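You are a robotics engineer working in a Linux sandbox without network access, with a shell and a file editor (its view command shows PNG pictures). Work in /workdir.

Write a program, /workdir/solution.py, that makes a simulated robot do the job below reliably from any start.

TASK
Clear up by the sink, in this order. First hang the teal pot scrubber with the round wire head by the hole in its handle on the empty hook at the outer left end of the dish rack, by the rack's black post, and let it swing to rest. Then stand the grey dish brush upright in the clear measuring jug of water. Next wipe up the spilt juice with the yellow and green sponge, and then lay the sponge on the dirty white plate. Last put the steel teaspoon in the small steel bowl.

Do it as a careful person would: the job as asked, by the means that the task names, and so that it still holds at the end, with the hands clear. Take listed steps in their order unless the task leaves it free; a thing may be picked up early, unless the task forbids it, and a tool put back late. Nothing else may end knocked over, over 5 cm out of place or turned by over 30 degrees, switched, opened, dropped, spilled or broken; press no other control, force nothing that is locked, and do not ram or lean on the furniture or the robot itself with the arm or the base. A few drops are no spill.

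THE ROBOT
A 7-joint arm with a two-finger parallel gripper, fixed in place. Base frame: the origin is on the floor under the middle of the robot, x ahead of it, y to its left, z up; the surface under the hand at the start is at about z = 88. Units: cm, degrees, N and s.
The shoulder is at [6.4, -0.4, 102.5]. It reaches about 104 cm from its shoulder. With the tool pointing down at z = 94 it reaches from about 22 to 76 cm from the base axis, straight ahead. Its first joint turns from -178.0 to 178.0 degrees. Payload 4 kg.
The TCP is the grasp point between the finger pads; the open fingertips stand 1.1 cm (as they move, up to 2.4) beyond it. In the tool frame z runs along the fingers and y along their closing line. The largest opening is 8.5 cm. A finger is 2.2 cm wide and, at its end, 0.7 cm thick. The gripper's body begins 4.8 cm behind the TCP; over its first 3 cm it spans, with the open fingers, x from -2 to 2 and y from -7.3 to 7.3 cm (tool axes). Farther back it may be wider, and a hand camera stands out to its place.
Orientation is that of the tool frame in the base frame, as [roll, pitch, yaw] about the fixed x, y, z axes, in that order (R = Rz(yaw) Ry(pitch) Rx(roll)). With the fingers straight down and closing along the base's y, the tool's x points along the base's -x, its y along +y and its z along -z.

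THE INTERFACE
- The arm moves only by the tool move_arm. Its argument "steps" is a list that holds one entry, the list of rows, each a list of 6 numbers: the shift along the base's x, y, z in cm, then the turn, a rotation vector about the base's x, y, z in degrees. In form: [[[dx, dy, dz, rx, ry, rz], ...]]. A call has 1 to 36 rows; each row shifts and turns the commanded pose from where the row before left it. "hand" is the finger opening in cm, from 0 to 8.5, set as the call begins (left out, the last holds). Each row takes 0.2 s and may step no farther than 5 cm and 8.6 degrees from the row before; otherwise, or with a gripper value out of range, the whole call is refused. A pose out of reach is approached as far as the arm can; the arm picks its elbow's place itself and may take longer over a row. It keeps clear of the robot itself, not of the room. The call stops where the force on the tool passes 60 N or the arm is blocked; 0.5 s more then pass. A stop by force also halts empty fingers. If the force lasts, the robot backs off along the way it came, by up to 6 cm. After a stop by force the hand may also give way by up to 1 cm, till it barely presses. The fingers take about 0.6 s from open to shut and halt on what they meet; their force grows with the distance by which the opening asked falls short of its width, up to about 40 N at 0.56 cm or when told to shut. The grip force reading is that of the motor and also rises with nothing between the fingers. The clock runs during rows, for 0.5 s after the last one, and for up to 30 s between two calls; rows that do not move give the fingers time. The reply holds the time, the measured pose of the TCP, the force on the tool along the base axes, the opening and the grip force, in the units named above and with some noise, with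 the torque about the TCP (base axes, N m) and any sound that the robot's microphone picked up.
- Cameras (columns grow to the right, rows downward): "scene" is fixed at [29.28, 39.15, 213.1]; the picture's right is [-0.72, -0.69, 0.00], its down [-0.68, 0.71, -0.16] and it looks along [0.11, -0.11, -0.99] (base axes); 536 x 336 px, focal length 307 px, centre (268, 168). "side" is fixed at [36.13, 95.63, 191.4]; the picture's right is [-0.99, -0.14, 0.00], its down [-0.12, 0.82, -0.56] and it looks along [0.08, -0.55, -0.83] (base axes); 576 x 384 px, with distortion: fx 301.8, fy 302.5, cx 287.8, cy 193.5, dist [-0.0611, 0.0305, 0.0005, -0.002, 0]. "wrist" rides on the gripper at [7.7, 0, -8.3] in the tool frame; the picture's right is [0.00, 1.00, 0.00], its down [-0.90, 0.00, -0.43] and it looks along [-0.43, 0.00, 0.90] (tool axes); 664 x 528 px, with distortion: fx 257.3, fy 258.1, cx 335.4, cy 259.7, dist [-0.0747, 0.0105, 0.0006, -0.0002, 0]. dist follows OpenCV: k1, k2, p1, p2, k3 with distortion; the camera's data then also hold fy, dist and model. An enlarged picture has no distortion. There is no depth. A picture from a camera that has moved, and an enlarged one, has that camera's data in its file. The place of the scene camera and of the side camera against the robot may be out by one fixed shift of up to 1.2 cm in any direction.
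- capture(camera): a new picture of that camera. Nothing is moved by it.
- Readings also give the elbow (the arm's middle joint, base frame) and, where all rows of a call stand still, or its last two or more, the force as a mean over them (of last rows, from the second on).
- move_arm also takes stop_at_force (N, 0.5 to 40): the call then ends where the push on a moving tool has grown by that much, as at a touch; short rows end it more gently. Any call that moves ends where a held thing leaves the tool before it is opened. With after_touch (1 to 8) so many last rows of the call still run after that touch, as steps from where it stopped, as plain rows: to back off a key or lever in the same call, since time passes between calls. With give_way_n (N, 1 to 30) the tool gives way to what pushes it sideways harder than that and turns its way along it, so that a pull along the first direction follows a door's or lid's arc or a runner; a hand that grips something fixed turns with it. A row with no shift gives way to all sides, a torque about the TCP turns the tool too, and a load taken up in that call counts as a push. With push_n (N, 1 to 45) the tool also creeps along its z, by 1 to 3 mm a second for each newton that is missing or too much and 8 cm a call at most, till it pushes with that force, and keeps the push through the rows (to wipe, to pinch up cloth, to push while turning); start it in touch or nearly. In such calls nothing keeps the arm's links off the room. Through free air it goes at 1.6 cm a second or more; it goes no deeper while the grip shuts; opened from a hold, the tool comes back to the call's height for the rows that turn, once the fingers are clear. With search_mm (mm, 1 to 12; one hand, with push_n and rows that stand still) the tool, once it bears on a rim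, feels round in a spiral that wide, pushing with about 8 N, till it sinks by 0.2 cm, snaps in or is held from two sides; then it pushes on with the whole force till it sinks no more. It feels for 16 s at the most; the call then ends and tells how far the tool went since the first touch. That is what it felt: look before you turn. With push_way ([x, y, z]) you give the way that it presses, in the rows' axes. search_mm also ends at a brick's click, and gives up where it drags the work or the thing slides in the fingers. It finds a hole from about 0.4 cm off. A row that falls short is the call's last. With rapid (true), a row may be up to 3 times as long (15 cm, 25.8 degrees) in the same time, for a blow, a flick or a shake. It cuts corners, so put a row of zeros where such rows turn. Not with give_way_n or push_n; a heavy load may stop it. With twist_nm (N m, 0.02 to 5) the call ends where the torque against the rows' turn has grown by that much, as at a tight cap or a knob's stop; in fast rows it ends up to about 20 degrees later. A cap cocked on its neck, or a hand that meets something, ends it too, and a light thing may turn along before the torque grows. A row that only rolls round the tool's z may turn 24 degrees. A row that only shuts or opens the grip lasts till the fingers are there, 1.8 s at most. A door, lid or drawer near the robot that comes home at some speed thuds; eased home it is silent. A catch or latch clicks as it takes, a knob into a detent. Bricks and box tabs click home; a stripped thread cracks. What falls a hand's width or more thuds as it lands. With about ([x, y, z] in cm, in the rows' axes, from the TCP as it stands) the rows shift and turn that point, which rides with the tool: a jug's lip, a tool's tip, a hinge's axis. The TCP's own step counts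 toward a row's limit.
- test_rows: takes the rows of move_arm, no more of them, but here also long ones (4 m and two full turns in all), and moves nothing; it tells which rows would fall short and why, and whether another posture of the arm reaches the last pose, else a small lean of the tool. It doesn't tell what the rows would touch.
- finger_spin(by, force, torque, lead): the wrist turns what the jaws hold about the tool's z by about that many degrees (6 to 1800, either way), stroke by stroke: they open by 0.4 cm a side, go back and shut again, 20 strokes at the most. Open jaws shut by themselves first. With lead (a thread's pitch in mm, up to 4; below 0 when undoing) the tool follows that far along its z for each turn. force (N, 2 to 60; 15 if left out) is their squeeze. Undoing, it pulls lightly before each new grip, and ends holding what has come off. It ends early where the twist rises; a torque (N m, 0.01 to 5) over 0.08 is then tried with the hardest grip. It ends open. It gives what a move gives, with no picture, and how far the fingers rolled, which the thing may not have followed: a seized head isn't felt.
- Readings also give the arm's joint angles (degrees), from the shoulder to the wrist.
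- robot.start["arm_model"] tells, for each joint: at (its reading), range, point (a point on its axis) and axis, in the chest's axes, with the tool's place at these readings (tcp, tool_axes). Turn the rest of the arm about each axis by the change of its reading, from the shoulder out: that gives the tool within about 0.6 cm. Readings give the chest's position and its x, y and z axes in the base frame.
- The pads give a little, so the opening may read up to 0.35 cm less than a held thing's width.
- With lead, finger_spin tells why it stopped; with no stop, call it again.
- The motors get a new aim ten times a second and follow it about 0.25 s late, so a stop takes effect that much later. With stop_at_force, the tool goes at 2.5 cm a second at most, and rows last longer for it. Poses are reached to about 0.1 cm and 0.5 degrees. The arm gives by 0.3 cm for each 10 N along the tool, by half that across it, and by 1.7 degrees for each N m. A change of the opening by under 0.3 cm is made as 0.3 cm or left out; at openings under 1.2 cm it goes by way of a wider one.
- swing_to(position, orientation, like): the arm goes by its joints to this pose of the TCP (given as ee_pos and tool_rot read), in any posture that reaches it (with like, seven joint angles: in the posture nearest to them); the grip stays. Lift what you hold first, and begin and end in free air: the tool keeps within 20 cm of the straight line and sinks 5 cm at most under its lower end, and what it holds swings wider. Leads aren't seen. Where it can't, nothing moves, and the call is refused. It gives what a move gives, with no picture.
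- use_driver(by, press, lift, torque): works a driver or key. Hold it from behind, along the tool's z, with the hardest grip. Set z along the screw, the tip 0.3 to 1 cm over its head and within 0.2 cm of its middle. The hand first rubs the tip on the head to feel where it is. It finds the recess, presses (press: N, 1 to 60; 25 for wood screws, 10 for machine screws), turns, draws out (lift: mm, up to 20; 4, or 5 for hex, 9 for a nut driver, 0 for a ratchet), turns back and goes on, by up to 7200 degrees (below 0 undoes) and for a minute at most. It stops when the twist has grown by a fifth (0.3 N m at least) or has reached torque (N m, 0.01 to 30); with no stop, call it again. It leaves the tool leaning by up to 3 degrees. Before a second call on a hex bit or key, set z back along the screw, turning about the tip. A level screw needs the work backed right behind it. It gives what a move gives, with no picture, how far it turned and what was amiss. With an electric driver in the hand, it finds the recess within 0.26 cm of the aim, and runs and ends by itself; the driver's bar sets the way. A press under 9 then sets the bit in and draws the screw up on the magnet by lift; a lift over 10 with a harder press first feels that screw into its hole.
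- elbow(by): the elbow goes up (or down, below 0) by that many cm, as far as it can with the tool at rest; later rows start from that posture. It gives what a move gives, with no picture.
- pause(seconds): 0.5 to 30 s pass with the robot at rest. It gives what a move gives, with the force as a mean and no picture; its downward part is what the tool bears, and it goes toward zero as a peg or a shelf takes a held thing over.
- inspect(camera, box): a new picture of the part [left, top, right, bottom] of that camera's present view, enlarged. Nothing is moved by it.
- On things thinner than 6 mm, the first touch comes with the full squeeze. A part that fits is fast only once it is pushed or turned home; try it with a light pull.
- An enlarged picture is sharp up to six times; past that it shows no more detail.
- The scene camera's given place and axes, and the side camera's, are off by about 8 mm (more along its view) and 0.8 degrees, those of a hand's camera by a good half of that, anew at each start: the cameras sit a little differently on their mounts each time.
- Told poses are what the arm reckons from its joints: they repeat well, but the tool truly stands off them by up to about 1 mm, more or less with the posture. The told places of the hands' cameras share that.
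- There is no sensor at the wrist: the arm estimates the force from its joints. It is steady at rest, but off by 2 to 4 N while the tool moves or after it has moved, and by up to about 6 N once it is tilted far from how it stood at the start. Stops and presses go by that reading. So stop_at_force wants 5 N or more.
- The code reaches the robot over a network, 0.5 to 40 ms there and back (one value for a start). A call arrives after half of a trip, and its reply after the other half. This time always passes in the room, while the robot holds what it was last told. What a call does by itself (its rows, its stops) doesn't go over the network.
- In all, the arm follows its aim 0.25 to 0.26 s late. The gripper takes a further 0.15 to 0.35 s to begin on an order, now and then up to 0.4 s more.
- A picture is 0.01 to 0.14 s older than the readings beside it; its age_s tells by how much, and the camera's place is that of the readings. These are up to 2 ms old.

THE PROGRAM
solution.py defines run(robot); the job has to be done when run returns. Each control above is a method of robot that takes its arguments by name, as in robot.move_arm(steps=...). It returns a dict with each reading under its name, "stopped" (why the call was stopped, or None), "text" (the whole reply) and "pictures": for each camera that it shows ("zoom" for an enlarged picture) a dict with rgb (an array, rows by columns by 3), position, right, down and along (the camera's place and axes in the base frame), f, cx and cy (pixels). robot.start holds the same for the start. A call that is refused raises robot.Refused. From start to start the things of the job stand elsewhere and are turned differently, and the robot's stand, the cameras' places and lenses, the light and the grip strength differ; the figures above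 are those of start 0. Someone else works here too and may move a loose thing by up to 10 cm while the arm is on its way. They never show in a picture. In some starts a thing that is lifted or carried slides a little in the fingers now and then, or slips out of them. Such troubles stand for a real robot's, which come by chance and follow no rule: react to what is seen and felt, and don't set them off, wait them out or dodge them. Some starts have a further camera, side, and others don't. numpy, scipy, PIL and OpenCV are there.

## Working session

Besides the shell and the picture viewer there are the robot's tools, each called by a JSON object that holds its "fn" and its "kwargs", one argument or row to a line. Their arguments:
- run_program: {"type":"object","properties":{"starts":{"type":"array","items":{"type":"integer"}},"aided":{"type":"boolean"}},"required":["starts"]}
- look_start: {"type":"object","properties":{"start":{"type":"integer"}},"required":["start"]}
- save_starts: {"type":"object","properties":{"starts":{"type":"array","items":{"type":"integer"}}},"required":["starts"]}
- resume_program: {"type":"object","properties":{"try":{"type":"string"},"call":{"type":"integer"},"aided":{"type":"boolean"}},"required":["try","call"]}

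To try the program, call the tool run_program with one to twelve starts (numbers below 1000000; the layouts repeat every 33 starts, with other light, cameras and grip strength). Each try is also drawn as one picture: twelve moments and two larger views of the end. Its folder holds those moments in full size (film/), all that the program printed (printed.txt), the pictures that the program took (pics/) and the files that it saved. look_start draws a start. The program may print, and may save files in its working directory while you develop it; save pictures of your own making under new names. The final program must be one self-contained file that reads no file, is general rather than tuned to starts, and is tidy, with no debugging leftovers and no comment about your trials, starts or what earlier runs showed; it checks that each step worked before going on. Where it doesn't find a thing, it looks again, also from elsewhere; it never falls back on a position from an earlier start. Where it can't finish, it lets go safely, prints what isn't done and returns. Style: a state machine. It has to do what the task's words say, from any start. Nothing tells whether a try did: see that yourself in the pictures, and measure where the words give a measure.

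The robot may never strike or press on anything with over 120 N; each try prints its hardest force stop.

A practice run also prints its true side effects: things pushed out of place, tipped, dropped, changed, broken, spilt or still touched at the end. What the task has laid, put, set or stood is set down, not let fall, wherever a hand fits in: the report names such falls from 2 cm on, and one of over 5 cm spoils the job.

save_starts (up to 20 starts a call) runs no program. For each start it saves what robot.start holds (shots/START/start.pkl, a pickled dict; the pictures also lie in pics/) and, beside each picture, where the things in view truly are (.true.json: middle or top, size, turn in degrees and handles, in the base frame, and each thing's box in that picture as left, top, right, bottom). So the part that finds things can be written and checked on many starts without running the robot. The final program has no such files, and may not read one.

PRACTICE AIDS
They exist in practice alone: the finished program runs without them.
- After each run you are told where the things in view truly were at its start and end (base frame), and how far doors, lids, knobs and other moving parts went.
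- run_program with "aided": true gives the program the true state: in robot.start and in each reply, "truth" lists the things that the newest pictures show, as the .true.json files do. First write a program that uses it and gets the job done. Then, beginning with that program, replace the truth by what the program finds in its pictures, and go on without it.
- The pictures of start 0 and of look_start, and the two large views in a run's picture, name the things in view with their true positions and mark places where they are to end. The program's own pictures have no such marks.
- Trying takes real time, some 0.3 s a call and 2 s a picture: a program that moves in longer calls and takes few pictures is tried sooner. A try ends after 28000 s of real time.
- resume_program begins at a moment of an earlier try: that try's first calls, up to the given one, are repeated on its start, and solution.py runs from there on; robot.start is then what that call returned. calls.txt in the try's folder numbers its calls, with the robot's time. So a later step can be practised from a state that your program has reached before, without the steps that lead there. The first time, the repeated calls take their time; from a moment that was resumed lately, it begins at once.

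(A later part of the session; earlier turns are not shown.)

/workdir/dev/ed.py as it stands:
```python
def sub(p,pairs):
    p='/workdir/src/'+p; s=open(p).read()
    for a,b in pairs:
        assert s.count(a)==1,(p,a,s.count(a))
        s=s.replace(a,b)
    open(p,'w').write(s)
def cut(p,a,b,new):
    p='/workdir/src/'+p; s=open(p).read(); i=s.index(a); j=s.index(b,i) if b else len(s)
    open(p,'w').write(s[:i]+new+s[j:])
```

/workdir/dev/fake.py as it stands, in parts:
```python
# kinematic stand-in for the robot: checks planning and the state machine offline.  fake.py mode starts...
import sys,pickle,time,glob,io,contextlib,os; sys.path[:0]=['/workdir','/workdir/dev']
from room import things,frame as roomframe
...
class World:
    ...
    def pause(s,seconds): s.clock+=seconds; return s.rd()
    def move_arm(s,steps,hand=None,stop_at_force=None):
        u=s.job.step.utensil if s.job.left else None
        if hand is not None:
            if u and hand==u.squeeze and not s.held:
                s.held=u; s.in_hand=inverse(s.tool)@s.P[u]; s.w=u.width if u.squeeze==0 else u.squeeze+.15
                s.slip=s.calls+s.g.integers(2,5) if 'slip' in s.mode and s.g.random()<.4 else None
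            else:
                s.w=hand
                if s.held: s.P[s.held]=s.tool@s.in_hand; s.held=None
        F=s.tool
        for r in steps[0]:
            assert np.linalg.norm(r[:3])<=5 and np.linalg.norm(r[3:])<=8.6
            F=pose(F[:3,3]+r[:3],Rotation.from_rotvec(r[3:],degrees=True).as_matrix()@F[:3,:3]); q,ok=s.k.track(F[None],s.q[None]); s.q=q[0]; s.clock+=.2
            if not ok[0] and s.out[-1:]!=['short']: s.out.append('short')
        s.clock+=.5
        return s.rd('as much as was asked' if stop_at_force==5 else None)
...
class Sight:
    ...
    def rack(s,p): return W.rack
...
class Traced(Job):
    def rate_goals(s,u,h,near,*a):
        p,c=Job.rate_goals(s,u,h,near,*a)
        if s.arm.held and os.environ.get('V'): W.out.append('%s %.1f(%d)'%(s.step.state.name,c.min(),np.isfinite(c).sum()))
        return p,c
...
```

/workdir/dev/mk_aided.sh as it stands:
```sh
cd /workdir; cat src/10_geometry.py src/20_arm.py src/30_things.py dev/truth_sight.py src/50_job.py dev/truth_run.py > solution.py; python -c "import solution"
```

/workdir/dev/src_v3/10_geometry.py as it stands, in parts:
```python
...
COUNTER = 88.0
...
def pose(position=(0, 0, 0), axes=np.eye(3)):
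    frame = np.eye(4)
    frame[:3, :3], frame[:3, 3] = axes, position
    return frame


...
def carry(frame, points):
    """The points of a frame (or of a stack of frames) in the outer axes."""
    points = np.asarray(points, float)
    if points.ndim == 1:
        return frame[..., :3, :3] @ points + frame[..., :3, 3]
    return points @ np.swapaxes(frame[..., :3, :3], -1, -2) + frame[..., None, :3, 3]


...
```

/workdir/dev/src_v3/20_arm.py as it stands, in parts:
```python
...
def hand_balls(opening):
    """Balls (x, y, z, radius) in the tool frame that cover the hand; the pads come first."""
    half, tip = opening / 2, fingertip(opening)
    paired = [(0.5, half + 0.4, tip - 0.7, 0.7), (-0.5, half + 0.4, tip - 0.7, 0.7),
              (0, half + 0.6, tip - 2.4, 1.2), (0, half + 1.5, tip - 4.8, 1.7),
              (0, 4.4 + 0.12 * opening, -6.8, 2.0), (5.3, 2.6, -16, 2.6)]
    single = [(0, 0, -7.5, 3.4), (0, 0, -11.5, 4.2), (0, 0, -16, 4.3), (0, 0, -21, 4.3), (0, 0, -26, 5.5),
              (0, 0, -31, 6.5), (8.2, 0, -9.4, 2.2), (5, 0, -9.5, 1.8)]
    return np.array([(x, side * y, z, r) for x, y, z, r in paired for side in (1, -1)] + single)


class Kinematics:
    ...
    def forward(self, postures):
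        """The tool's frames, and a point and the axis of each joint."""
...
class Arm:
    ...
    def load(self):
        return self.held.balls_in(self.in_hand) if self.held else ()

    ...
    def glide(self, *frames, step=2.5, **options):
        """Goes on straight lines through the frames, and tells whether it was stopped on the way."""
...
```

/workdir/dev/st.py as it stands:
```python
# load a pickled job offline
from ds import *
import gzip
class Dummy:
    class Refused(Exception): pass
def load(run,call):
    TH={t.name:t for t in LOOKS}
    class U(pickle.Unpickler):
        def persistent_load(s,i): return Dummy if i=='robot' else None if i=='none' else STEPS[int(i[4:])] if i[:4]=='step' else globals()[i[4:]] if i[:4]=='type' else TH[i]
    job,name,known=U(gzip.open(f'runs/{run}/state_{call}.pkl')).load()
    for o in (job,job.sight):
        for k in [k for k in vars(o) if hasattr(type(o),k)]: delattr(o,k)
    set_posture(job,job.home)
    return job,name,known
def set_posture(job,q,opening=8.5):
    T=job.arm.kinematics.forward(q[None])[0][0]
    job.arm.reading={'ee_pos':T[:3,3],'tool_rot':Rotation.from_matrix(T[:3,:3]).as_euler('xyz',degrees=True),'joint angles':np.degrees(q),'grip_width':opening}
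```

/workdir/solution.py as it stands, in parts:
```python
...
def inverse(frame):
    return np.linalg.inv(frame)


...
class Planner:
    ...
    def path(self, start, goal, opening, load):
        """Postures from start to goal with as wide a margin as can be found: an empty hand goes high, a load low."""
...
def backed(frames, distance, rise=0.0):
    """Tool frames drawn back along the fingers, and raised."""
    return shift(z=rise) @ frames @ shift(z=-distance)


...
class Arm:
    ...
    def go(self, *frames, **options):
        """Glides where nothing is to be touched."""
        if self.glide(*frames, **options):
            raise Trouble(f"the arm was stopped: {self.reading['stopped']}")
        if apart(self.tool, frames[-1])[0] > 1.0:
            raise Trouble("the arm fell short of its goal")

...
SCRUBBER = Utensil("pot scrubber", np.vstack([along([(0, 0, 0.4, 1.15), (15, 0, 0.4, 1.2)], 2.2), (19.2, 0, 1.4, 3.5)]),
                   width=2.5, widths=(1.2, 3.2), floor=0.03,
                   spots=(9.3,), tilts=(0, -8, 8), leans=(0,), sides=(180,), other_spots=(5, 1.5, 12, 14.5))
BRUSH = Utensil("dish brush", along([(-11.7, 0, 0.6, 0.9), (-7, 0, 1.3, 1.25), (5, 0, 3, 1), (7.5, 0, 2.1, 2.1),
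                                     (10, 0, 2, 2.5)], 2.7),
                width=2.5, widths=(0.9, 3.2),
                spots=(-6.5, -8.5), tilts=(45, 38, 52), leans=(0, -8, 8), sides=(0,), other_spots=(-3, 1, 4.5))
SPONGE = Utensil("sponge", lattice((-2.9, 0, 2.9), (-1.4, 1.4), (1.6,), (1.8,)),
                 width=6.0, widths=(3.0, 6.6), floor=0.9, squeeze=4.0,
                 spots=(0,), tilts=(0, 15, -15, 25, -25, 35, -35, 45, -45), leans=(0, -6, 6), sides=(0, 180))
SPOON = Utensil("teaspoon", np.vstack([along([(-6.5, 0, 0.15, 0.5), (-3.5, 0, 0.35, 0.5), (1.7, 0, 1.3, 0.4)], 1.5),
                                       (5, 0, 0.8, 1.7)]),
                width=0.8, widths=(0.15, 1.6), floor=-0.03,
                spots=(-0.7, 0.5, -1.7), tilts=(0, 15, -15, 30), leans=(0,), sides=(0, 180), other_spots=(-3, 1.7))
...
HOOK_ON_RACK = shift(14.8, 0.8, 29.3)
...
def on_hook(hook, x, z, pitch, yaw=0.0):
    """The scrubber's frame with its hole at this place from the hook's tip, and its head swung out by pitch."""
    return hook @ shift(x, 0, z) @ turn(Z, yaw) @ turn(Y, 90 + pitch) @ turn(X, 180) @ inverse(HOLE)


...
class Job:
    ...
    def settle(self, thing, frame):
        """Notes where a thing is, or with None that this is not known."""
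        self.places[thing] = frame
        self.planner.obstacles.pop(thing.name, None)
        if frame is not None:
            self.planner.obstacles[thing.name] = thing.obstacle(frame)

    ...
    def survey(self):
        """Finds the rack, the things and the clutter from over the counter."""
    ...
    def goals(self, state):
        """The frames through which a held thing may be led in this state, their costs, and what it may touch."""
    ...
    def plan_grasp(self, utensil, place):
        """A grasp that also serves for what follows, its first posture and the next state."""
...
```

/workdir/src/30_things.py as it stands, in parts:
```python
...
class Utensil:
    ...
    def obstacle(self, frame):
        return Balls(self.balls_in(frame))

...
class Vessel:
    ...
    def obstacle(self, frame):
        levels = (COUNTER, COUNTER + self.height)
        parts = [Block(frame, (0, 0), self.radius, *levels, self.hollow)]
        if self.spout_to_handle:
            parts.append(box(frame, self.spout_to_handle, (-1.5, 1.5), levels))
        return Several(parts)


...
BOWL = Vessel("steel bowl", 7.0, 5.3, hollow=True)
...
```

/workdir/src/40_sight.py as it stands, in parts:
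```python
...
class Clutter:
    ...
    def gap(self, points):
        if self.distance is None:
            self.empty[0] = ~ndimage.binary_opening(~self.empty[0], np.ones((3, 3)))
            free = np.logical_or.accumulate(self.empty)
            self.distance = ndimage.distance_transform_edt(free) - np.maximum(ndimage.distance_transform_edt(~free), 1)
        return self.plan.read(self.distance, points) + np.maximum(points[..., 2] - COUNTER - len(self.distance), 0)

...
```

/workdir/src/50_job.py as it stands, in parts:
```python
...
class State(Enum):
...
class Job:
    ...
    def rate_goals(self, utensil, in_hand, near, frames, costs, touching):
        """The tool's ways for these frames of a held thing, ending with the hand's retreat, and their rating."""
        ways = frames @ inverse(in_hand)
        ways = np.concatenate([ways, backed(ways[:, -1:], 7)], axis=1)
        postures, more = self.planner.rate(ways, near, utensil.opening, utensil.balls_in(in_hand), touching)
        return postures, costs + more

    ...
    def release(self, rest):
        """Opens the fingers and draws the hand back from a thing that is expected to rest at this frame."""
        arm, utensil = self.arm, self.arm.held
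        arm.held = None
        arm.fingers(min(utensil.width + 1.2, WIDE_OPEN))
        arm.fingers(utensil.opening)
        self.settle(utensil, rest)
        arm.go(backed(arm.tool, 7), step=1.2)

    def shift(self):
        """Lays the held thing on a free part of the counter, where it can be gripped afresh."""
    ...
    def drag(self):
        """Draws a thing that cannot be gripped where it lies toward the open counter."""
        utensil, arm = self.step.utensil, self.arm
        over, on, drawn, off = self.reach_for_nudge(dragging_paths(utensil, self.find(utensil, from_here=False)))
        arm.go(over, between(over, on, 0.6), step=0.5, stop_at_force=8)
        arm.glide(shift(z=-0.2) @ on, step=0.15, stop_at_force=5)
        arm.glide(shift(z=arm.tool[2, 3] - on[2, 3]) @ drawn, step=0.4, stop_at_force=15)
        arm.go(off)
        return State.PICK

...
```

View /workdir/view/a.png

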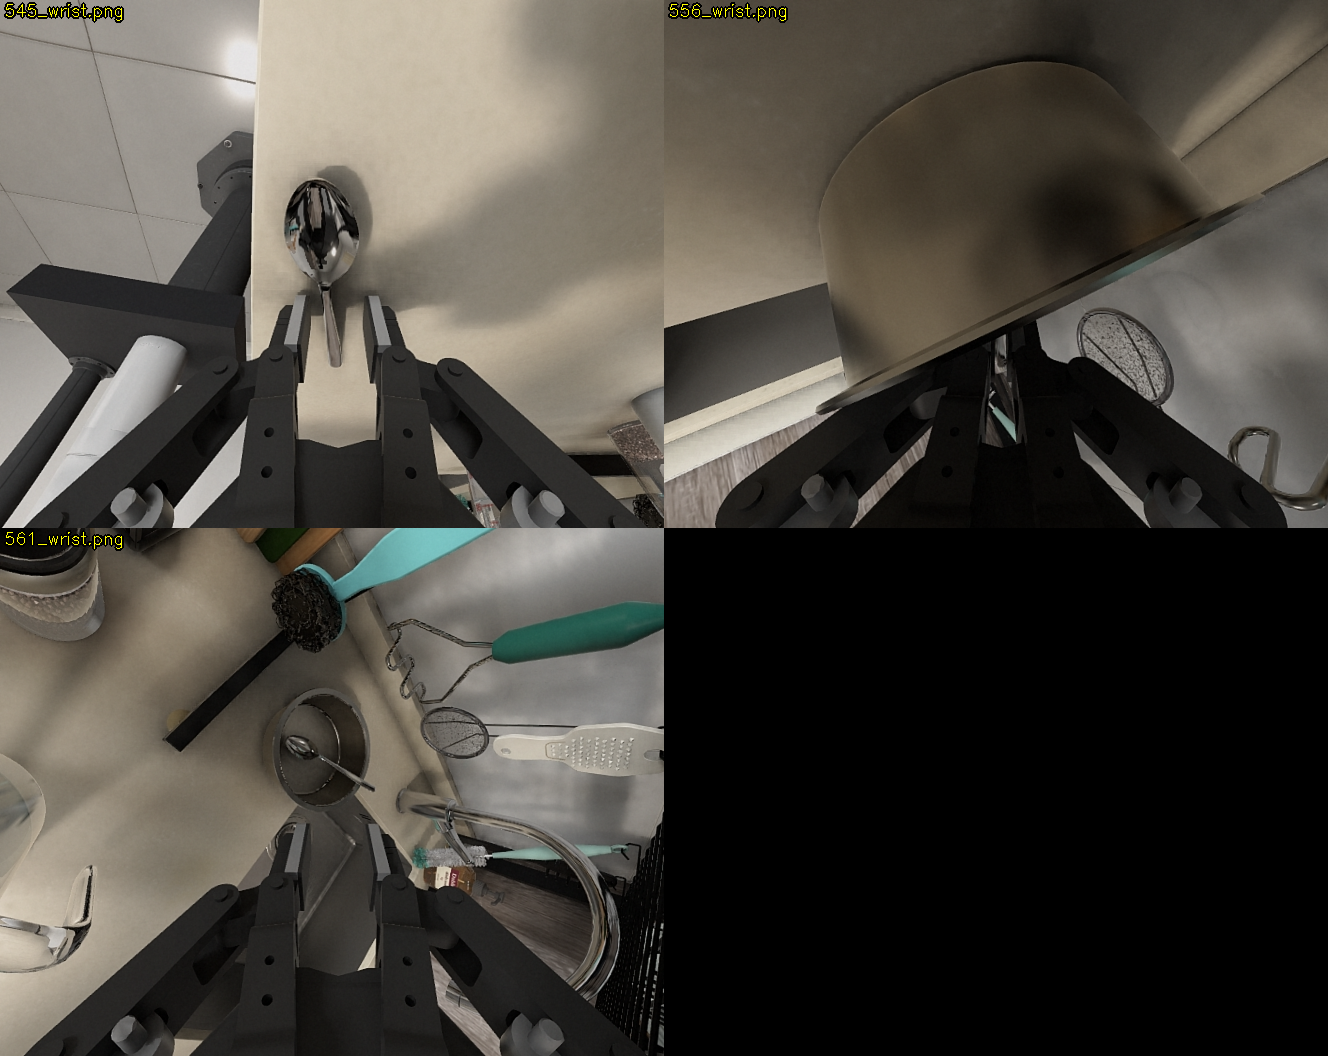

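```bash
cd /workdir/dev; cat > /tmp/e.py <<'E'
import sys; sys.path.insert(0,'/workdir/dev')
from ed import *
sub('50_job.py',[("        arm.go(backed(arm.tool, 7), step=1.2)\n","        arm.go(backed(arm.tool, 0.3, 0.7), backed(arm.tool, 7, 0.7), step=1.2)\n"),
("backed(ways[:, -1:], 7)]","backed(ways[:, -1:], 7, 0.7)]")])
E
python /tmp/e.py
cat > exp_drag.py <<'E'
def EXPERIMENT(job, known, say):
    plan, done = job.plan_grasp, set()
    def exp(utensil, place):
        if utensil not in done:
            done.add(utensil); return None, None, State.DRAG
        return plan(utensil, place)
    job.plan_grasp = exp
E
cd ..; (cat src/*.py dev/exp_drag.py dev/trace_run.py) > solution.py; python -c "import solution"
```

```text
(no output)
```

{"fn": "run_program", "kwargs": {
  "starts": [125,133],
  "aided": true
}}

```text
start 125: the program ran to its end; ended at 445 s after 243 calls; force stops 0; side effects: none; picture: runs/054_start125/film.png
truly, at the start (base frame, cm): pot scrubber middle [22.9, -31.5, 89.4], turned -90.0 degrees; can opener hook top [13.0, -81.0, 116.7], turned 180.0 degrees; dish brush middle [68.7, -61.5, 90.0], turned -177.0 degrees; jug top [19.4, -50.6, 88.4], turned -174.0 degrees; sponge middle [48.9, -57.3, 89.6]; lunch plate middle [69.1, -31.8, 89.0], turned 147.0 degrees; teaspoon middle [42.1, -23.1, 88.7], turned 15.0 degrees; steel bowl middle [0.0, -76.6, 90.7], turned 180.0 degrees
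truly, at the end (base frame, cm): pot scrubber middle [13.0, -80.7, 105.3], turned -6.0 degrees; can opener hook top [13.0, -81.0, 116.7], turned 180.0 degrees; dish brush middle [20.6, -52.9, 99.8], turned 112.0 degrees; sponge middle [69.2, -31.9, 90.2]; lunch plate middle [69.1, -31.8, 89.0], turned 147.0 degrees; teaspoon middle [-2.7, -75.2, 91.8], turned 26.0 degrees; steel bowl middle [-0.1, -75.4, 90.7], turned -180.0 degrees; patterned bowl middle [-0.9, -74.6, 127.3], turned 4.0 degrees; rice bowl middle [3.1, -74.6, 128.1], turned -156.0 degrees; marbled dish middle [-6.9, -75.3, 128.6], turned 6.0 degrees; ribbed glass middle [-15.0, -79.4, 130.3], turned 180.0 degrees; measuring jug middle [17.9, -50.8, 95.2], turned -174.0 degrees
truly, parts that move: tap spout turns from 0 (shut) to 35 (open) degrees: 0 at the start, 0 to 0 on the way, 0 at the end; cutlery drawer slides from 0 (shut) to 420 (open) mm: 0 at the start, 0 to 0 on the way, 0 at the end; utensil drawer slides from 0 (shut) to 420 (open) mm: 0 at the start, 0 to 0 on the way, 0 at the end; spray bottle trigger turns from 0 (shut) to 20 (open) degrees: -0 at the start, -0 to -0 on the way, -0 at the end; kettle switch turns from 0 (shut) to 14 (open) degrees: 0 at the start, 0 to 0 on the way, 0 at the end; tea drawer slides from 0 (shut) to 420 (open) mm: 0 at the start, 0 to 0 on the way, 0 at the end; kettle lid turns from 0 (shut) to 82 (open) degrees: -0 at the start, -0 to -0 on the way, -0 at the end; right cup cupboard door turns from 0 (shut) to 90 (open) degrees: 0 at the start, 0 to 0 on the way, 0 at the end
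SURVEY@0 FIND_HOOK@13 PICK@25 DRAG@25 PICK@37 HANG@48 CHECK@65 PICK@73 DRAG@73 PICK@86 g(0.8 0.41 0.8) slid(0.7,12) SHIFT@105 slid(0.4,6) dish0.33 slid(0.4,9) PICK@118 slid(0.8,2) STAND@134 slid(0.8,3) dish0.33 slid(0.9,1) slid(0.9,4) CHECK@153 rest0.41 PICK@156 DRAG@156 PICK@167 g(0.5 0.16 0.9) WIPE@179 CHECK@187 LAY@191 g(0.7 0.25 0.2) CHECK@202 rest0.92 PICK@204 DRAG@204 PICK@213 PUT@226 g(0.0 0.07 11.2) CHECK@237 rest0.54 PARK@239 tilt 59 clock 445 cpu 69

start 133: the program ran to its end; ended at 396 s after 212 calls; force stops 0; side effects: none; picture: runs/054_start133/film.png
truly, at the start (base frame, cm): pot scrubber middle [36.5, 17.9, 89.4], turned 0.0 degrees; can opener hook top [86.0, 8.0, 116.7], turned -90.0 degrees; dish brush middle [65.8, 51.4, 90.0], turned 89.0 degrees; sponge middle [54.3, 47.6, 89.6]; lunch plate middle [34.1, 60.3, 89.0], turned 87.0 degrees; teaspoon middle [27.3, 31.0, 88.7], turned 79.0 degrees; steel bowl middle [81.6, -5.0, 90.7], turned -90.0 degrees; measuring jug middle [55.3, -1.2, 95.2], turned 78.0 degrees; rice bowl middle [79.6, -1.8, 128.1], turned -66.0 degrees; patterned bowl middle [79.6, -5.9, 127.3], turned 94.0 degrees
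truly, at the end (base frame, cm): pot scrubber middle [85.7, 8.0, 105.3], turned 86.0 degrees; can opener hook top [86.0, 8.0, 116.7], turned -90.0 degrees; dish brush middle [52.5, -0.8, 99.1], turned -40.0 degrees; sponge middle [34.1, 60.4, 90.2]; lunch plate middle [34.1, 60.3, 89.0], turned 87.0 degrees; teaspoon middle [82.2, -8.5, 92.0], turned 121.0 degrees; steel bowl middle [81.5, -5.0, 90.7], turned -90.0 degrees; measuring jug middle [55.3, -1.2, 95.2], turned 78.0 degrees; patterned bowl middle [79.6, -5.9, 127.3], turned 94.0 degrees; rice bowl middle [79.6, -1.8, 128.1], turned -66.0 degrees; marbled dish middle [80.3, -11.8, 128.6], turned 96.0 degrees; ribbed glass middle [84.4, -20.0, 130.3], turned -90.0 degrees; tap spout middle [79.2, -29.5, 114.0], turned to 0.0 degrees (shut 0.0, open 35.0)
truly, parts that move: tap spout turns from 0 (shut) to 35 (open) degrees: 0 at the start, 0 to 0 on the way, 0 at the end; cutlery drawer slides from 0 (shut) to 420 (open) mm: 0 at the start, 0 to 0 on the way, 0 at the end; utensil drawer slides from 0 (shut) to 420 (open) mm: 0 at the start, 0 to 0 on the way, 0 at the end; spray bottle trigger turns from 0 (shut) to 20 (open) degrees: -0 at the start, -0 to -0 on the way, -0 at the end; tea drawer slides from 0 (shut) to 420 (open) mm: 0 at the start, 0 to 0 on the way, 0 at the end; tap lever turns from 0 (shut) to 48 (open) degrees: 0 at the start, 0 to 0 on the way, 0 at the end
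SURVEY@0 FIND_HOOK@12 PICK@22 DRAG@22 PICK@33 HANG@52 CHECK@69 PICK@75 DRAG@75 PICK@87 slid(1.0,4) STAND@103 slid(1.1,4) g(0.4 0.23 0.2) CHECK@122 rest0.40 PICK@127 DRAG@127 PICK@137 WIPE@148 CHECK@159 LAY@162 CHECK@171 rest0.86 PICK@174 DRAG@174 PICK@182 PUT@195 g(0.6 0.26 0.3) CHECK@206 rest0.40 PARK@208 tilt 122 clock 396 cpu 60
```

```bash
cd /workdir/dev; python - <<'E'
import json
for r in ('054_start125','054_start133'):
    L=json.load(open(f'/workdir/runs/{r}/log2.json'))
    for l in L:
        if 'drag' in l['stack'] or l['stack'][1:3]==['find','pick'] or l['stack'][2:4]==['find','pick'] or 'set_down' in l['stack'] or 'is_in_vessel' in l['stack']:
            n={'hang':'pot scrubber','stand':'dish brush','wipe':'sponge','lay':'sponge','put':'teaspoon'}[l['step'].split()[0]]
            t=l['known'].get(n,{}); print(r[-3:],l['stack'][1:4],n,t.get('centre'),t.get('yaw'), l['known'].get('steel bowl',{}).get('centre'))
    T=json.load(open(f'/workdir/runs/{r}/trail.json'))
    for t in T[-16:]: print(t['call'],t['name'],[round(x,1) for x in t.get('f',[])],round(t.get('opening',0),1),(t.get('stopped') or '')[:30])
E
```

```text
125 ['g', 'find', 'drag'] pot scrubber [22.9, -31.5, 89.4] -90.0 [0.0, -76.6, 90.7]
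125 ['g', 'find', 'pick'] pot scrubber [28.5, -31.6, 89.4] -89.0 [0.0, -76.6, 90.7]
125 ['g', 'find', 'drag'] dish brush [68.7, -61.5, 90.0] -177.0 [0.0, -76.6, 90.7]
125 ['g', 'find', 'pick'] dish brush [68.7, -61.5, 90.0] -177.0 [0.0, -76.6, 90.7]
125 ['g', 'find', 'pick'] dish brush [68.7, -61.5, 90.0] -177.0 [0.0, -76.6, 90.7]
125 ['g', 'find', 'pick'] dish brush [12.8, -43.2, 90.0] -147.0 [0.0, -76.6, 90.7]
125 ['is_in_vessel', 'check', 'g'] dish brush [20.6, -52.9, 99.8] 112.0 [0.0, -76.6, 90.7]
125 ['g', 'find', 'drag'] sponge [48.9, -57.3, 89.6] None [0.0, -76.6, 90.7]
125 ['g', 'find', 'pick'] sponge [51.8, -52.2, 89.6] None [0.0, -76.6, 90.7]
125 ['confirm', 'set_down', 'lay'] sponge [69.2, -32.1, 90.2] None [0.0, -76.6, 90.7]
125 ['is_in_vessel', 'check', 'g'] sponge [69.2, -31.9, 90.2] None [0.0, -76.6, 90.7]
125 ['g', 'find', 'drag'] teaspoon [42.1, -23.1, 88.7] 15.0 [0.0, -76.6, 90.7]
125 ['g', 'find', 'pick'] teaspoon [42.1, -23.4, 88.7] 15.0 [0.0, -76.6, 90.7]
125 ['g', 'find', 'pick'] teaspoon [42.1, -23.4, 88.7] 15.0 [0.0, -76.6, 90.7]
125 ['confirm', 'set_down', 'put'] teaspoon [-2.8, -76.1, 92.3] 19.0 [0.0, -76.5, 90.7]
125 ['is_in_vessel', 'check', 'g'] teaspoon [-2.7, -75.2, 91.8] 26.0 [-0.1, -75.4, 90.7]
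226 move_arm [-0.7, 0.3, -1.5] 0.3 
227 swing_to [-0.8, 0.6, -1.0] 0.3 
228 swing_to [0.2, 0.5, -1.0] 0.3 
229 swing_to [-0.2, 0.2, 0.7] 0.3 
230 swing_to [-1.2, 0.8, 0.3] 0.3 
231 move_arm [0.4, 0.5, -0.7] 0.3 
232 move_arm [-1.9, -0.5, 0.6] 0.3 
233 move_arm [-1.5, -1.9, 1.3] 0.3 stopped in row 9: the force on
235 move_arm [-1.2, -2.0, 1.7] 2.0 
236 move_arm [-1.5, -0.7, 2.3] 2.8 
237 move_arm [-0.9, -0.9, -0.2] 2.8 
238 swing_to [-0.8, -1.6, -0.1] 2.8 
240 swing_to [-1.0, -1.9, 0.5] 2.8 
241 swing_to [-0.4, -2.1, 0.6] 2.8 
242 swing_to [-0.6, -1.4, -0.7] 2.8 
243 swing_to [-0.4, -1.4, -0.7] 2.8 
133 ['g', 'find', 'drag'] pot scrubber [36.5, 17.9, 89.4] 0.0 [81.6, -5.0, 90.7]
133 ['g', 'find', 'pick'] pot scrubber [37.5, 20.3, 89.4] 1.0 [81.6, -5.0, 90.7]
133 ['g', 'find', 'pick'] pot scrubber [37.5, 20.3, 89.4] 1.0 [81.6, -5.0, 90.7]
133 ['g', 'find', 'drag'] dish brush [65.8, 51.4, 90.0] 89.0 [81.6, -5.0, 90.7]
133 ['g', 'find', 'pick'] dish brush [66.3, 55.9, 90.0] 89.0 [81.6, -5.0, 90.7]
133 ['is_in_vessel', 'check', 'g'] dish brush [52.5, -0.8, 99.1] -40.0 [81.6, -5.0, 90.7]
133 ['g', 'find', 'drag'] sponge [54.3, 47.6, 89.6] None [81.6, -5.0, 90.7]
133 ['g', 'find', 'pick'] sponge [48.3, 47.6, 89.6] None [81.6, -5.0, 90.7]
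133 ['confirm', 'set_down', 'lay'] sponge [34.2, 60.4, 90.2] None [81.6, -5.0, 90.7]
133 ['is_in_vessel', 'check', 'g'] sponge [34.1, 60.4, 90.2] None [81.6, -5.0, 90.7]
133 ['g', 'find', 'drag'] teaspoon [27.3, 31.0, 88.7] 79.0 [81.6, -5.0, 90.7]
133 ['g', 'find', 'pick'] teaspoon [28.5, 31.1, 88.7] 79.0 [81.6, -5.0, 90.7]
133 ['g', 'find', 'pick'] teaspoon [28.5, 31.1, 88.7] 79.0 [81.6, -5.0, 90.7]
133 ['confirm', 'set_down', 'put'] teaspoon [82.4, -8.3, 92.6] 119.0 [81.5, -5.0, 90.7]
133 ['is_in_vessel', 'check', 'g'] teaspoon [82.2, -8.5, 92.0] 121.0 [81.5, -5.0, 90.7]
195 move_arm [2.0, -0.2, -1.1] 0.3 
196 swing_to [0.2, 1.0, -0.5] 0.3 
197 swing_to [0.2, 1.0, -1.4] 0.3 
198 swing_to [1.0, 1.4, -1.7] 0.3 
199 swing_to [0.4, 0.6, -1.6] 0.3 
200 move_arm [0.3, 0.0, -0.4] 0.3 
201 move_arm [2.1, 0.6, 0.4] 0.3 
202 move_arm [0.9, 0.2, 3.3] 0.3 
204 move_arm [0.4, 0.1, 0.4] 2.0 
205 move_arm [0.4, 0.1, 0.4] 2.8 
206 move_arm [1.9, -0.1, -1.2] 2.8 
207 swing_to [2.3, 0.9, -0.7] 2.8 
209 swing_to [1.8, 0.1, -2.6] 2.8 
210 swing_to [1.6, 2.0, 1.4] 2.8 
211 swing_to [1.2, 2.2, -1.1] 2.8 
212 swing_to [2.6, 1.3, -0.5] 2.8 
```

```bash
cd /workdir/dev; export OMP_NUM_THREADS=1 OPENBLAS_NUM_THREADS=1; cat > t61.py <<'E'
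from st import *
for run,call in (('054_start125',226),('054_start133',195)):
    job,name,known=load(run,call)
    T={t['call']:t for t in json.load(open(f'runs/{run}/trail.json'))}
    bowl=BOWL.obstacle(shift(*known['steel bowl']['centre'][:2],COUNTER)); print(np.round(job.places[BOWL][:2,3]-known['steel bowl']['centre'][:2],2))
    for c in range(call+5,call+12):
        if c in T:
            tool=job.arm.kinematics.forward(np.radians([T[c]['q']]))[0][0]; b=hand_balls(T[c]['opening'])
            print(c,np.round(tool[:3,2],2),np.round(tool[:3,1],2),np.round(bowl.gap(carry(tool,b[:,:3]))-b[:,3],1)[[0,1,2,3,4,5,6,7,8,9,12,18,19]])
E
python t61.py
```

```text
[-0.34  0.04]
231 [-0.6  -0.55 -0.58] [ 0.35 -0.84  0.43] [4.8 4.2 4.7 4.1 5.7 4.5 7.  4.1 8.7 4.6 5.4 3.7 5.1]
232 [-0.61 -0.54 -0.58] [ 0.34 -0.84  0.43] [3.7 3.3 3.1 2.6 4.2 3.  5.3 2.  6.1 1.9 2.6 2.  2.5]
233 [-0.61 -0.54 -0.58] [ 0.34 -0.84  0.43] [3.8 3.3 3.1 2.6 4.  2.9 4.8 1.5 5.3 1.2 1.8 2.  1.9]
235 [-0.6  -0.54 -0.59] [ 0.34 -0.84  0.42] [3.8 2.7 3.2 2.  4.4 2.1 5.5 0.6 5.3 1.2 1.7 2.  1.9]
236 [-0.6  -0.55 -0.58] [ 0.35 -0.84  0.42] [3.8 2.6 3.3 1.9 4.5 1.9 5.7 0.4 5.4 1.2 1.8 2.  1.9]
237 [-0.6  -0.55 -0.58] [ 0.34 -0.83  0.43] [5.3 2.8 6.  3.4 5.5 3.3 6.3 4.2 9.5 7.8 7.2 8.9 9.2]
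[ 0.28 -0.08]
200 [ 0.48 -0.68 -0.56] [-0.87 -0.45 -0.2 ] [ 4.7  5.   4.4  4.6  5.4  5.9  5.8  7.7  6.2  8.3  6.4 15.3 13.1]
201 [ 0.48 -0.67 -0.56] [-0.87 -0.44 -0.21] [ 2.6  2.9  2.8  3.1  3.5  4.1  3.7  5.8  3.3  5.6  3.7 12.4 10.3]
202 [ 0.48 -0.67 -0.57] [-0.87 -0.44 -0.21] [ 2.2  2.4  2.7  2.9  3.1  3.6  3.1  5.2  2.   4.5  2.6 11.2  9.1]
204 [ 0.47 -0.68 -0.56] [-0.87 -0.44 -0.2 ] [ 1.8  2.3  2.4  2.8  2.6  3.5  2.3  4.6  2.   4.4  2.6 11.3  9.1]
205 [ 0.47 -0.68 -0.56] [-0.87 -0.44 -0.2 ] [ 1.6  2.3  2.2  2.6  2.3  3.4  1.9  4.3  2.   4.4  2.6 11.3  9.1]
206 [ 0.48 -0.68 -0.56] [-0.87 -0.45 -0.2 ] [ 5.1  6.9  4.4  5.9  4.5  5.9  4.8  6.1  7.7  8.8  7.  15.4 13.4]
```

```bash
cd /workdir/dev; export OMP_NUM_THREADS=1 OPENBLAS_NUM_THREADS=1; cat > /tmp/e.py <<'E'
import sys; sys.path.insert(0,'/workdir/dev')
from ed import *
sub('20_arm.py',[("""              (0, 4.4 + 0.12 * opening, -6.8, 2.0), (5.3, 2.6, -16, 2.6)]""","""              (0, 3 + 0.31 * opening, tip / 2 - 5.8, 1.8), (0, 4.4 + 0.12 * opening, -6.8, 2.0), (5.3, 2.6, -16, 2.6)]""")])
sub('50_job.py',[("""        arm.glide(shift(z=arm.tool[2, 3] - on[2, 3]) @ drawn, step=0.4, stop_at_force=15)
""","""        arm.glide(pose((drawn - on)[:3, 3]) @ arm.tool, step=0.3, push_n=7, push_way=[0, 0, -1])
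""")])
E
python /tmp/e.py; python t61.py | head -7;  sed -i 's/def move_arm(s,steps,hand=None,stop_at_force=None)/def move_arm(s,steps,hand=None,stop_at_force=None,**k)/' fake.py; (V=1 timeout 560 python fake.py none 0 "range(0,33,2)" > /tmp/f0.txt 2>&1 &); V=1 timeout 560 python fake.py none 0 "range(1,33,2)" > /tmp/f1.txt 2>&1; sleep 15; cat /tmp/f0.txt /tmp/f1.txt | sort -n | cut -c1-200
```

```text
[-0.34  0.04]
231 [-0.6  -0.55 -0.58] [ 0.35 -0.84  0.43] [ 4.8  4.2  4.7  4.1  5.7  4.5  7.   4.1  7.9  4.  10.8 18.3 22. ]
232 [-0.61 -0.54 -0.58] [ 0.34 -0.84  0.43] [ 3.7  3.3  3.1  2.6  4.2  3.   5.3  2.   5.6  1.2  8.4 15.9 19.7]
233 [-0.61 -0.54 -0.58] [ 0.34 -0.84  0.43] [ 3.8  3.3  3.1  2.6  4.   2.9  4.8  1.5  5.   0.3  7.8 15.3 19.2]
235 [-0.6  -0.54 -0.59] [ 0.34 -0.84  0.42] [ 3.8  2.7  3.2  2.   4.4  2.1  5.5  0.6  5.1 -0.   7.8 15.3 19.1]
236 [-0.6  -0.55 -0.58] [ 0.35 -0.84  0.42] [ 3.8  2.6  3.3  1.9  4.5  1.9  5.7  0.4  5.2 -0.1  7.8 15.3 19.1]
237 [-0.6  -0.55 -0.58] [ 0.34 -0.83  0.43] [ 5.3  2.8  6.   3.4  5.5  3.3  6.3  4.2  7.9  5.9 15.2 22.6 26.5]
0 0 HANG 2.1(6) HANG 1.6(6) STAND 0.9(56) STAND 0.6(56) WIPE 0.1(24) WIPE 0.0(24) LAY 0.2(9) LAY 0.0(9) | 
1 0 HANG 2.1(6) HANG 1.6(6) SHIFT dish brush STAND 1.5(111) STAND 1.1(53) STAND 0.6(53) WIPE 0.1(23) WIPE 0.0(23) | 
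2 0 HANG 2.1(6) HANG 1.6(6) STAND 1.0(46) STAND 0.7(46) WIPE 0.2(13) WIPE 0.0(13) LAY 0.3(6) LAY 0.1(6) | 
3 0 HANG 2.2(6) HANG 1.6(6) STAND 0.8(81) STAND 0.5(81) WIPE 0.2(24) WIPE 0.0(24) LAY 0.2(14) LAY 0.0(14) | 
4 0 HANG 1.9(6) HANG 1.6(6) SHIFT dish brush STAND 1.2(101) STAND 1.0(50) STAND 0.7(50) WIPE 0.2(22) WIPE 0.0(22) | 
5 0 HANG 2.1(6) HANG 1.6(6) STAND 0.9(61) STAND 0.6(61) WIPE 0.4(20) WIPE 0.1(20) LAY 0.1(15) LAY 0.0(15) | 
6 0 HANG 2.2(6) HANG 1.6(6) SHIFT dish brush STAND 1.9(94) STAND 0.8(50) STAND 0.5(50) WIPE 0.3(16) WIPE 0.0(16) | 
7 0 HANG 2.1(6) HANG 1.6(6) STAND 1.0(54) STAND 0.7(54) WIPE 0.2(22) WIPE 0.0(22) LAY 0.1(21) LAY 0.0(21) | 
8 0 HANG 2.1(6) HANG 1.6(6) STAND 0.8(77) STAND 0.5(77) WIPE 0.4(24) WIPE 0.0(24) LAY 0.1(10) LAY 0.0(10) | 
9 0 HANG 2.1(6) HANG 1.6(6) STAND 1.4(35) STAND 1.0(35) WIPE 0.5(6) WIPE 0.3(6) LAY 0.2(5) LAY 0.1(5) | 
10 0 HANG 2.1(6) HANG 1.6(6) STAND 1.1(78) STAND 0.4(78) WIPE 0.2(24) WIPE 0.0(24) LAY 0.2(24) LAY 0.0(24) | 
11 0 HANG 2.2(6) HANG 1.6(6) STAND 0.9(81) STAND 0.7(81) WIPE 0.1(24) WIPE 0.0(24) LAY 0.2(7) LAY 0.0(7) | 
12 0 HANG 2.2(6) HANG 1.6(6) STAND 0.8(49) STAND 0.5(49) WIPE 0.2(22) WIPE 0.0(22) LAY 0.3(24) LAY 0.0(24) | 
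13 0 HANG 2.1(6) HANG 1.6(6) STAND 1.8(18) STAND 1.3(18) WIPE 0.8(16) WIPE 0.5(16) LAY 0.1(14) LAY 0.0(14) | 
14 0 HANG 1.9(3) HANG 1.4(3) STAND 0.7(92) STAND 0.5(92) WIPE 0.2(22) WIPE 0.0(22) LAY 0.5(7) LAY 0.0(7) | 
15 0 HANG 2.2(6) HANG 1.6(6) STAND 0.9(56) STAND 0.5(56) WIPE 0.7(12) WIPE 0.4(12) LAY 0.2(13) LAY 0.0(13) | 
16 0 HANG 2.1(6) HANG 1.6(6) STAND 0.8(61) STAND 0.5(61) WIPE 0.3(24) WIPE 0.0(24) LAY 0.2(10) LAY 0.0(10) | 
17 0 HANG 2.1(6) HANG 1.6(6) STAND 1.4(45) STAND 1.0(45) WIPE 0.1(18) WIPE 0.0(18) LAY 0.3(6) LAY 0.0(6) | 
18 0 HANG 2.1(6) HANG 1.6(6) STAND 0.8(77) STAND 0.5(77) WIPE 0.6(7) WIPE 0.4(7) LAY 0.2(5) LAY 0.0(5) | 
19 0 HANG 2.1(6) HANG 1.6(6) STAND 1.2(67) STAND 0.5(67) WIPE 0.1(24) WIPE 0.0(24) LAY 0.2(5) LAY 0.0(5) | 
20 0 HANG 2.1(6) HANG 1.6(6) STAND 0.9(61) STAND 0.6(61) WIPE 0.1(18) WIPE 0.0(18) LAY 0.4(3) LAY 0.0(3) | 
21 0 HANG 2.1(6) HANG 1.6(6) SHIFT dish brush STAND 2.5(70) STAND 0.8(83) STAND 0.4(83) WIPE 0.4(10) WIPE 0.2(10) | 
22 0 HANG 1.8(3) HANG 1.1(3) STAND 1.0(87) STAND 0.3(87) WIPE 0.4(14) WIPE 0.1(14) LAY 0.2(24) LAY 0.0(24) | 
23 0 HANG 2.1(6) HANG 1.6(6) STAND 1.0(51) STAND 0.7(51) WIPE 0.4(14) WIPE 0.2(14) LAY 0.4(6) LAY 0.1(6) | 
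24 0 HANG 1.8(6) HANG 1.1(6) STAND 1.7(32) STAND 1.3(32) WIPE 0.4(10) WIPE 0.1(10) LAY 0.4(7) LAY 0.0(7) | 
25 0 HANG 1.9(6) HANG 1.6(6) STAND 0.8(76) STAND 0.4(76) WIPE 0.2(22) WIPE 0.1(22) LAY 0.1(23) LAY 0.0(23) | 
26 0 HANG 2.1(6) HANG 1.6(6) SHIFT dish brush STAND 2.7(82) STAND 1.3(55) STAND 0.9(55) WIPE 0.1(18) WIPE 0.0(18) | 
27 0 HANG 2.2(6) HANG 1.6(6) STAND 0.8(55) STAND 0.5(55) WIPE 0.4(20) WIPE 0.0(20) LAY 0.1(15) LAY 0.0(15) | 
28 0 HANG 2.2(6) HANG 1.6(6) STAND 0.9(56) STAND 0.6(56) WIPE 0.2(24) WIPE 0.0(24) LAY 0.6(10) LAY 0.0(10) | 
29 0 HANG 2.0(6) HANG 1.6(6) STAND 1.8(26) STAND 1.2(26) WIPE 0.1(22) WIPE 0.0(22) LAY 0.3(22) LAY 0.1(22) | 
30 0 HANG 2.1(6) HANG 1.6(6) STAND 0.8(86) STAND 0.6(86) WIPE 0.2(22) WIPE 0.0(22) LAY 0.3(24) LAY 0.0(24) | 
31 0 HANG 2.1(6) HANG 1.6(6) STAND 1.8(23) STAND 1.4(23) WIPE 0.3(13) WIPE 0.0(13) LAY 0.2(11) LAY 0.1(11) | 
32 0 HANG 2.1(6) HANG 1.6(6) STAND 0.9(48) STAND 0.5(48) WIPE 0.5(10) WIPE 0.2(10) LAY 0.2(12) LAY 0.1(12) | 
```

```bash
cd /workdir/dev; export OMP_NUM_THREADS=1 OPENBLAS_NUM_THREADS=1; cat > t62.py <<'E'
import fake
from fake import *
for n in eval(sys.argv[1]):
    W=World(n,'none',0); fake.W=W; W.P0=dict(W.P); W.job=job=Traced(W); job.survey(); job.hook=W.rack@HOOK_ON_RACK
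    job.left=job.left[4:]
    job.settle(SCRUBBER,on_hook(job.hook,1.3,-1.25,0)); job.settle(SPONGE,None); job.settle(BRUSH,None)
    P=W.P[SPOON]; job.settle(SPOON,None)
    g,q,st=job.plan_grasp(SPOON,P)
    frames,costs,touching=job.goals(State.PUT)
    p,c=job.rate_goals(SPOON,inverse(g),q,frames,costs,touching); i=np.argmin(c)
    tool=frames[i,-1]@g; b=hand_balls(2.8)
    print(n,st.name,'cost %.1f n %d bowl gap %.1f'%(c[i],np.isfinite(c).sum(),(BOWL.obstacle(W.P[BOWL]).gap(carry(tool,b[:,:3]))-b[:,3]).min()),end=' | ')
E
python t62.py "range(33)"; cd ..; (cat src/*.py dev/exp_drag.py dev/trace_run.py) > solution.py; python -c "import solution"
```

```text
0 PUT cost 1.8 n 4 bowl gap 1.5 | 1 PUT cost 1.5 n 6 bowl gap 1.0 | 2 PUT cost 1.8 n 4 bowl gap 1.5 | 3 PUT cost 1.6 n 6 bowl gap 1.0 | 4 PUT cost 2.4 n 1 bowl gap 0.4 | 5 PUT cost 1.7 n 4 bowl gap 1.5 | 6 PUT cost 1.7 n 3 bowl gap 1.5 | 7 PUT cost 1.5 n 5 bowl gap 1.0 | 8 PUT cost 1.6 n 6 bowl gap 1.0 | 9 PUT cost 1.9 n 2 bowl gap 1.5 | 10 PUT cost 1.5 n 6 bowl gap 1.0 | 11 PUT cost 1.7 n 7 bowl gap 1.5 | 12 PUT cost 1.7 n 6 bowl gap 1.5 | 13 PUT cost 2.3 n 7 bowl gap -0.0 | 14 PUT cost 1.7 n 6 bowl gap 1.5 | 15 PUT cost 2.4 n 1 bowl gap 0.5 | 16 PUT cost 1.7 n 4 bowl gap 1.5 | 17 PUT cost 2.6 n 1 bowl gap 0.5 | 18 PUT cost 1.8 n 6 bowl gap 1.0 | 19 PUT cost 1.7 n 6 bowl gap 1.5 | 20 PUT cost 1.7 n 6 bowl gap 1.5 | 21 PUT cost 1.7 n 6 bowl gap 1.5 | 22 PUT cost 1.7 n 6 bowl gap 1.0 | 23 PUT cost 1.7 n 5 bowl gap 1.5 | 24 PUT cost 1.9 n 4 bowl gap 1.0 | 25 PUT cost 2.4 n 8 bowl gap -0.0 | 26 PUT cost 1.5 n 6 bowl gap 1.0 | 27 PUT cost 2.4 n 1 bowl gap 0.2 | 28 PUT cost 1.7 n 4 bowl gap 1.5 | 29 PUT cost 2.5 n 6 bowl gap -0.1 | 30 PUT cost 1.7 n 6 bowl gap 1.5 | 31 PUT cost 1.5 n 2 bowl gap 1.5 | 32 PUT cost 1.6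 n 4 bowl gap 1.0 | 
```

{"fn": "run_program", "kwargs": {
  "starts": [125,133],
  "aided": true
}}

```text
start 125: the program ran to its end; ended at 1263 s after 1121 calls; force stops 0; side effects: sponge was laid on the spill, not wiped over it; picture: runs/055_start125/film.png
truly, at the start (base frame, cm): pot scrubber middle [22.9, -31.5, 89.4], turned -90.0 degrees; can opener hook top [13.0, -81.0, 116.7], turned 180.0 degrees; dish brush middle [68.7, -61.5, 90.0], turned -177.0 degrees; jug top [19.4, -50.6, 88.4], turned -174.0 degrees; sponge middle [48.9, -57.3, 89.6]; lunch plate middle [69.1, -31.8, 89.0], turned 147.0 degrees; teaspoon middle [42.1, -23.1, 88.7], turned 15.0 degrees; steel bowl middle [0.0, -76.6, 90.7], turned 180.0 degrees
truly, at the end (base frame, cm): pot scrubber middle [13.0, -80.7, 105.3], turned -4.0 degrees; can opener hook top [13.0, -81.0, 116.7], turned 180.0 degrees; dish brush middle [69.3, -67.5, 89.3], turned 179.0 degrees; sponge middle [48.9, -57.3, 89.6]; lunch plate middle [69.1, -31.8, 89.0], turned 147.0 degrees; teaspoon middle [42.1, -23.1, 88.7], turned 15.0 degrees; steel bowl middle [0.0, -76.6, 90.7], turned 180.0 degrees; patterned bowl middle [-0.9, -74.6, 127.3], turned 4.0 degrees; rice bowl middle [3.1, -74.6, 128.1], turned -156.0 degrees; marbled dish middle [-6.9, -75.3, 128.6], turned 6.0 degrees; ribbed glass middle [-15.0, -79.4, 130.3], turned 180.0 degrees; measuring jug middle [17.9, -50.8, 95.2], turned -174.0 degrees
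truly, parts that move: cutlery drawer slides from 0 (shut) to 420 (open) mm: 0 at the start, 0 to 0 on the way, 0 at the end; utensil drawer slides from 0 (shut) to 420 (open) mm: 0 at the start, 0 to 0 on the way, 0 at the end; spray bottle trigger turns from 0 (shut) to 20 (open) degrees: -0 at the start, -0 to -0 on the way, -0 at the end; kettle switch turns from 0 (shut) to 14 (open) degrees: 0 at the start, 0 to 0 on the way, 0 at the end; tea drawer slides from 0 (shut) to 420 (open) mm: 0 at the start, 0 to 0 on the way, 0 at the end; right cup cupboard door turns from 0 (shut) to 90 (open) degrees: 0 at the start, 0 to 0 on the way, 0 at the end; kettle lid turns from 0 (shut) to 82 (open) degrees: -0 at the start, -0 to -0 on the way, -0 at the end; tap spout turns from 0 (shut) to 35 (open) degrees: 0 at the start, 0 to 0 on the way, 0 at the end
brush? brush!1.5,-14 brush? brush!1.6,-12 brush? brush? brush!0.7,-9
pick: the dish brush does not stay in one place
RECOVER@218 brush!0.7,-7 PICK@223 brush? brush!0.6,176 brush? brush? brush!0.8,-7 brush? brush? brush!0.7,-9 brush? brush!0.6,-9
pick: the dish brush does not stay in one place
RECOVER@282 brush? brush!0.7,-9 PICK@295 brush? brush? brush!1.7,-13 brush? brush!0.7,-10 brush? brush!0.6,-9 brush? brush!0.6,-9
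pick: the dish brush does not stay in one place
RECOVER@349 brush!1.5,-14 PICK@355 brush? brush!1.8,-12 brush? brush!1.7,-12 brush? brush!0.7,-7 brush? brush!1.7,-13
pick: the dish brush does not stay in one place
RECOVER@395 brush!0.8,-7 PICK@401 brush? brush? brush!0.6,-9 brush? brush!0.7,-9 brush? brush!0.9,-10 brush? brush? brush? brush? brush!2.8,-8
pick: the dish brush does not stay in one place
RECOVER@470 brush!0.6,-9 PICK@476 brush? brush? brush? brush? brush? brush? brush? brush? brush? brush? brush? brush? brush!1.2,-9 brush? brush!0.9,-10 brush? brush? brush? brush? brush!2.6,-8 brush!1.2,-12 g(0.8 0.29 0.3) STOPPED@616(stopped in row 4: the held thing left the tool; the commande; [ 74. -64.  95.] [141. -38.  24.] q [-46.  67.   9.  32. -40.  36.  80.] f [ 0. -2. -1.])
pick: the dish brush slipped out of the fingers
RECOVER@616 brush? brush!1.6,-14 PICK@630 brush? brush? brush!1.6,-14 brush? brush? brush!1.5,-14 brush? brush!0.7,-9 brush? brush!1.5,-14
pick: the dish brush does not stay in one place
RECOVER@690 brush!0.7,-9 PICK@694 brush? brush? brush? brush? brush? brush? brush? brush? brush? brush? brush? brush? brush? brush?
pick: the dish brush is nowhere to be seen
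RECOVER@781 brush? brush? brush? brush!3.5,177 PICK@807 brush? brush? brush!0.7,-9 brush? brush!0.7,-9 brush? brush? brush? brush? brush? brush? brush? brush? brush? brush? brush? brush? brush? brush?
pick: the dish brush is nowhere to be seen
RECOVER@930 brush!1.6,-14 PICK@936 brush? brush!0.7,-9 brush? brush!0.7,-9 brush? brush!1.5,-14 brush? brush? brush? brush? brush? brush? brush? brush? brush? brush? brush? brush? brush? brush?
pick: the dish brush is nowhere to be seen
RECOVER@1051 brush!0.7,-9 PICK@1056 brush? brush!0.7,-9 brush? brush!0.9,-10 brush? brush? brush!1.6,-13 brush? brush? brush? brush? brush!3.5,173
pick: the dish brush does not stay in one place
not done: stand the dish brush in the jug
not done: wipe up the juice
not done: lay the sponge on the plate
not done: put the teaspoon in the bowl
GIVE_UP@1119 PARK@1120 tilt 138 clock 1263 cpu 232

start 133: the program ran to its end; ended at 405 s after 217 calls; force stops 0; side effects: none; picture: runs/055_start133/film.png
truly, at the start (base frame, cm): pot scrubber middle [36.5, 17.9, 89.4], turned 0.0 degrees; can opener hook top [86.0, 8.0, 116.7], turned -90.0 degrees; dish brush middle [65.8, 51.4, 90.0], turned 89.0 degrees; sponge middle [54.3, 47.6, 89.6]; lunch plate middle [34.1, 60.3, 89.0], turned 87.0 degrees; teaspoon middle [27.3, 31.0, 88.7], turned 79.0 degrees; steel bowl middle [81.6, -5.0, 90.7], turned -90.0 degrees; measuring jug middle [55.3, -1.2, 95.2], turned 78.0 degrees; rice bowl middle [79.6, -1.8, 128.1], turned -66.0 degrees; patterned bowl middle [79.6, -5.9, 127.3], turned 94.0 degrees
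truly, at the end (base frame, cm): pot scrubber middle [85.8, 8.0, 105.3], turned 89.0 degrees; can opener hook top [86.0, 8.0, 116.7], turned -90.0 degrees; dish brush middle [52.6, -0.7, 99.1], turned -41.0 degrees; sponge middle [34.2, 60.3, 90.2]; lunch plate middle [34.1, 60.3, 89.0], turned 87.0 degrees; teaspoon middle [81.9, -7.5, 91.8], turned 100.0 degrees; steel bowl middle [81.5, -5.0, 90.7], turned -90.0 degrees; measuring jug middle [55.3, -1.2, 95.2], turned 78.0 degrees; patterned bowl middle [79.6, -5.9, 127.3], turned 94.0 degrees; rice bowl middle [79.6, -1.8, 128.1], turned -66.0 degrees; marbled dish middle [80.3, -11.8, 128.6], turned 96.0 degrees; ribbed glass middle [84.4, -20.0, 130.3], turned -90.0 degrees; tap spout middle [79.2, -29.5, 114.0], turned to 0.0 degrees (shut 0.0, open 35.0)
truly, parts that move: tap spout turns from 0 (shut) to 35 (open) degrees: 0 at the start, 0 to 0 on the way, 0 at the end; cutlery drawer slides from 0 (shut) to 420 (open) mm: 0 at the start, 0 to 0 on the way, 0 at the end; utensil drawer slides from 0 (shut) to 420 (open) mm: 0 at the start, 0 to 0 on the way, 0 at the end; spray bottle trigger turns from 0 (shut) to 20 (open) degrees: -0 at the start, -0 to -0 on the way, -0 at the end; tea drawer slides from 0 (shut) to 420 (open) mm: 0 at the start, 0 to 0 on the way, 0 at the end; tap lever turns from 0 (shut) to 48 (open) degrees: 0 at the start, 0 to 0 on the way, 0 at the end
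SURVEY@0 FIND_HOOK@12 PICK@22 DRAG@22 PICK@33 HANG@52 CHECK@69 PICK@75 DRAG@75 PICK@87 slid(1.9,5) STAND@103 slid(1.0,2) slid(1.2,5) g(0.5 0.29 0.4) CHECK@122 rest0.39 PICK@127 DRAG@127 PICK@137 WIPE@148 CHECK@159 LAY@162 CHECK@172 rest0.87 PICK@175 DRAG@175 PICK@186 PUT@200 g(0.0 0.00 6.3) CHECK@210 rest0.49 PARK@214 tilt 122 clock 405 cpu 62
```

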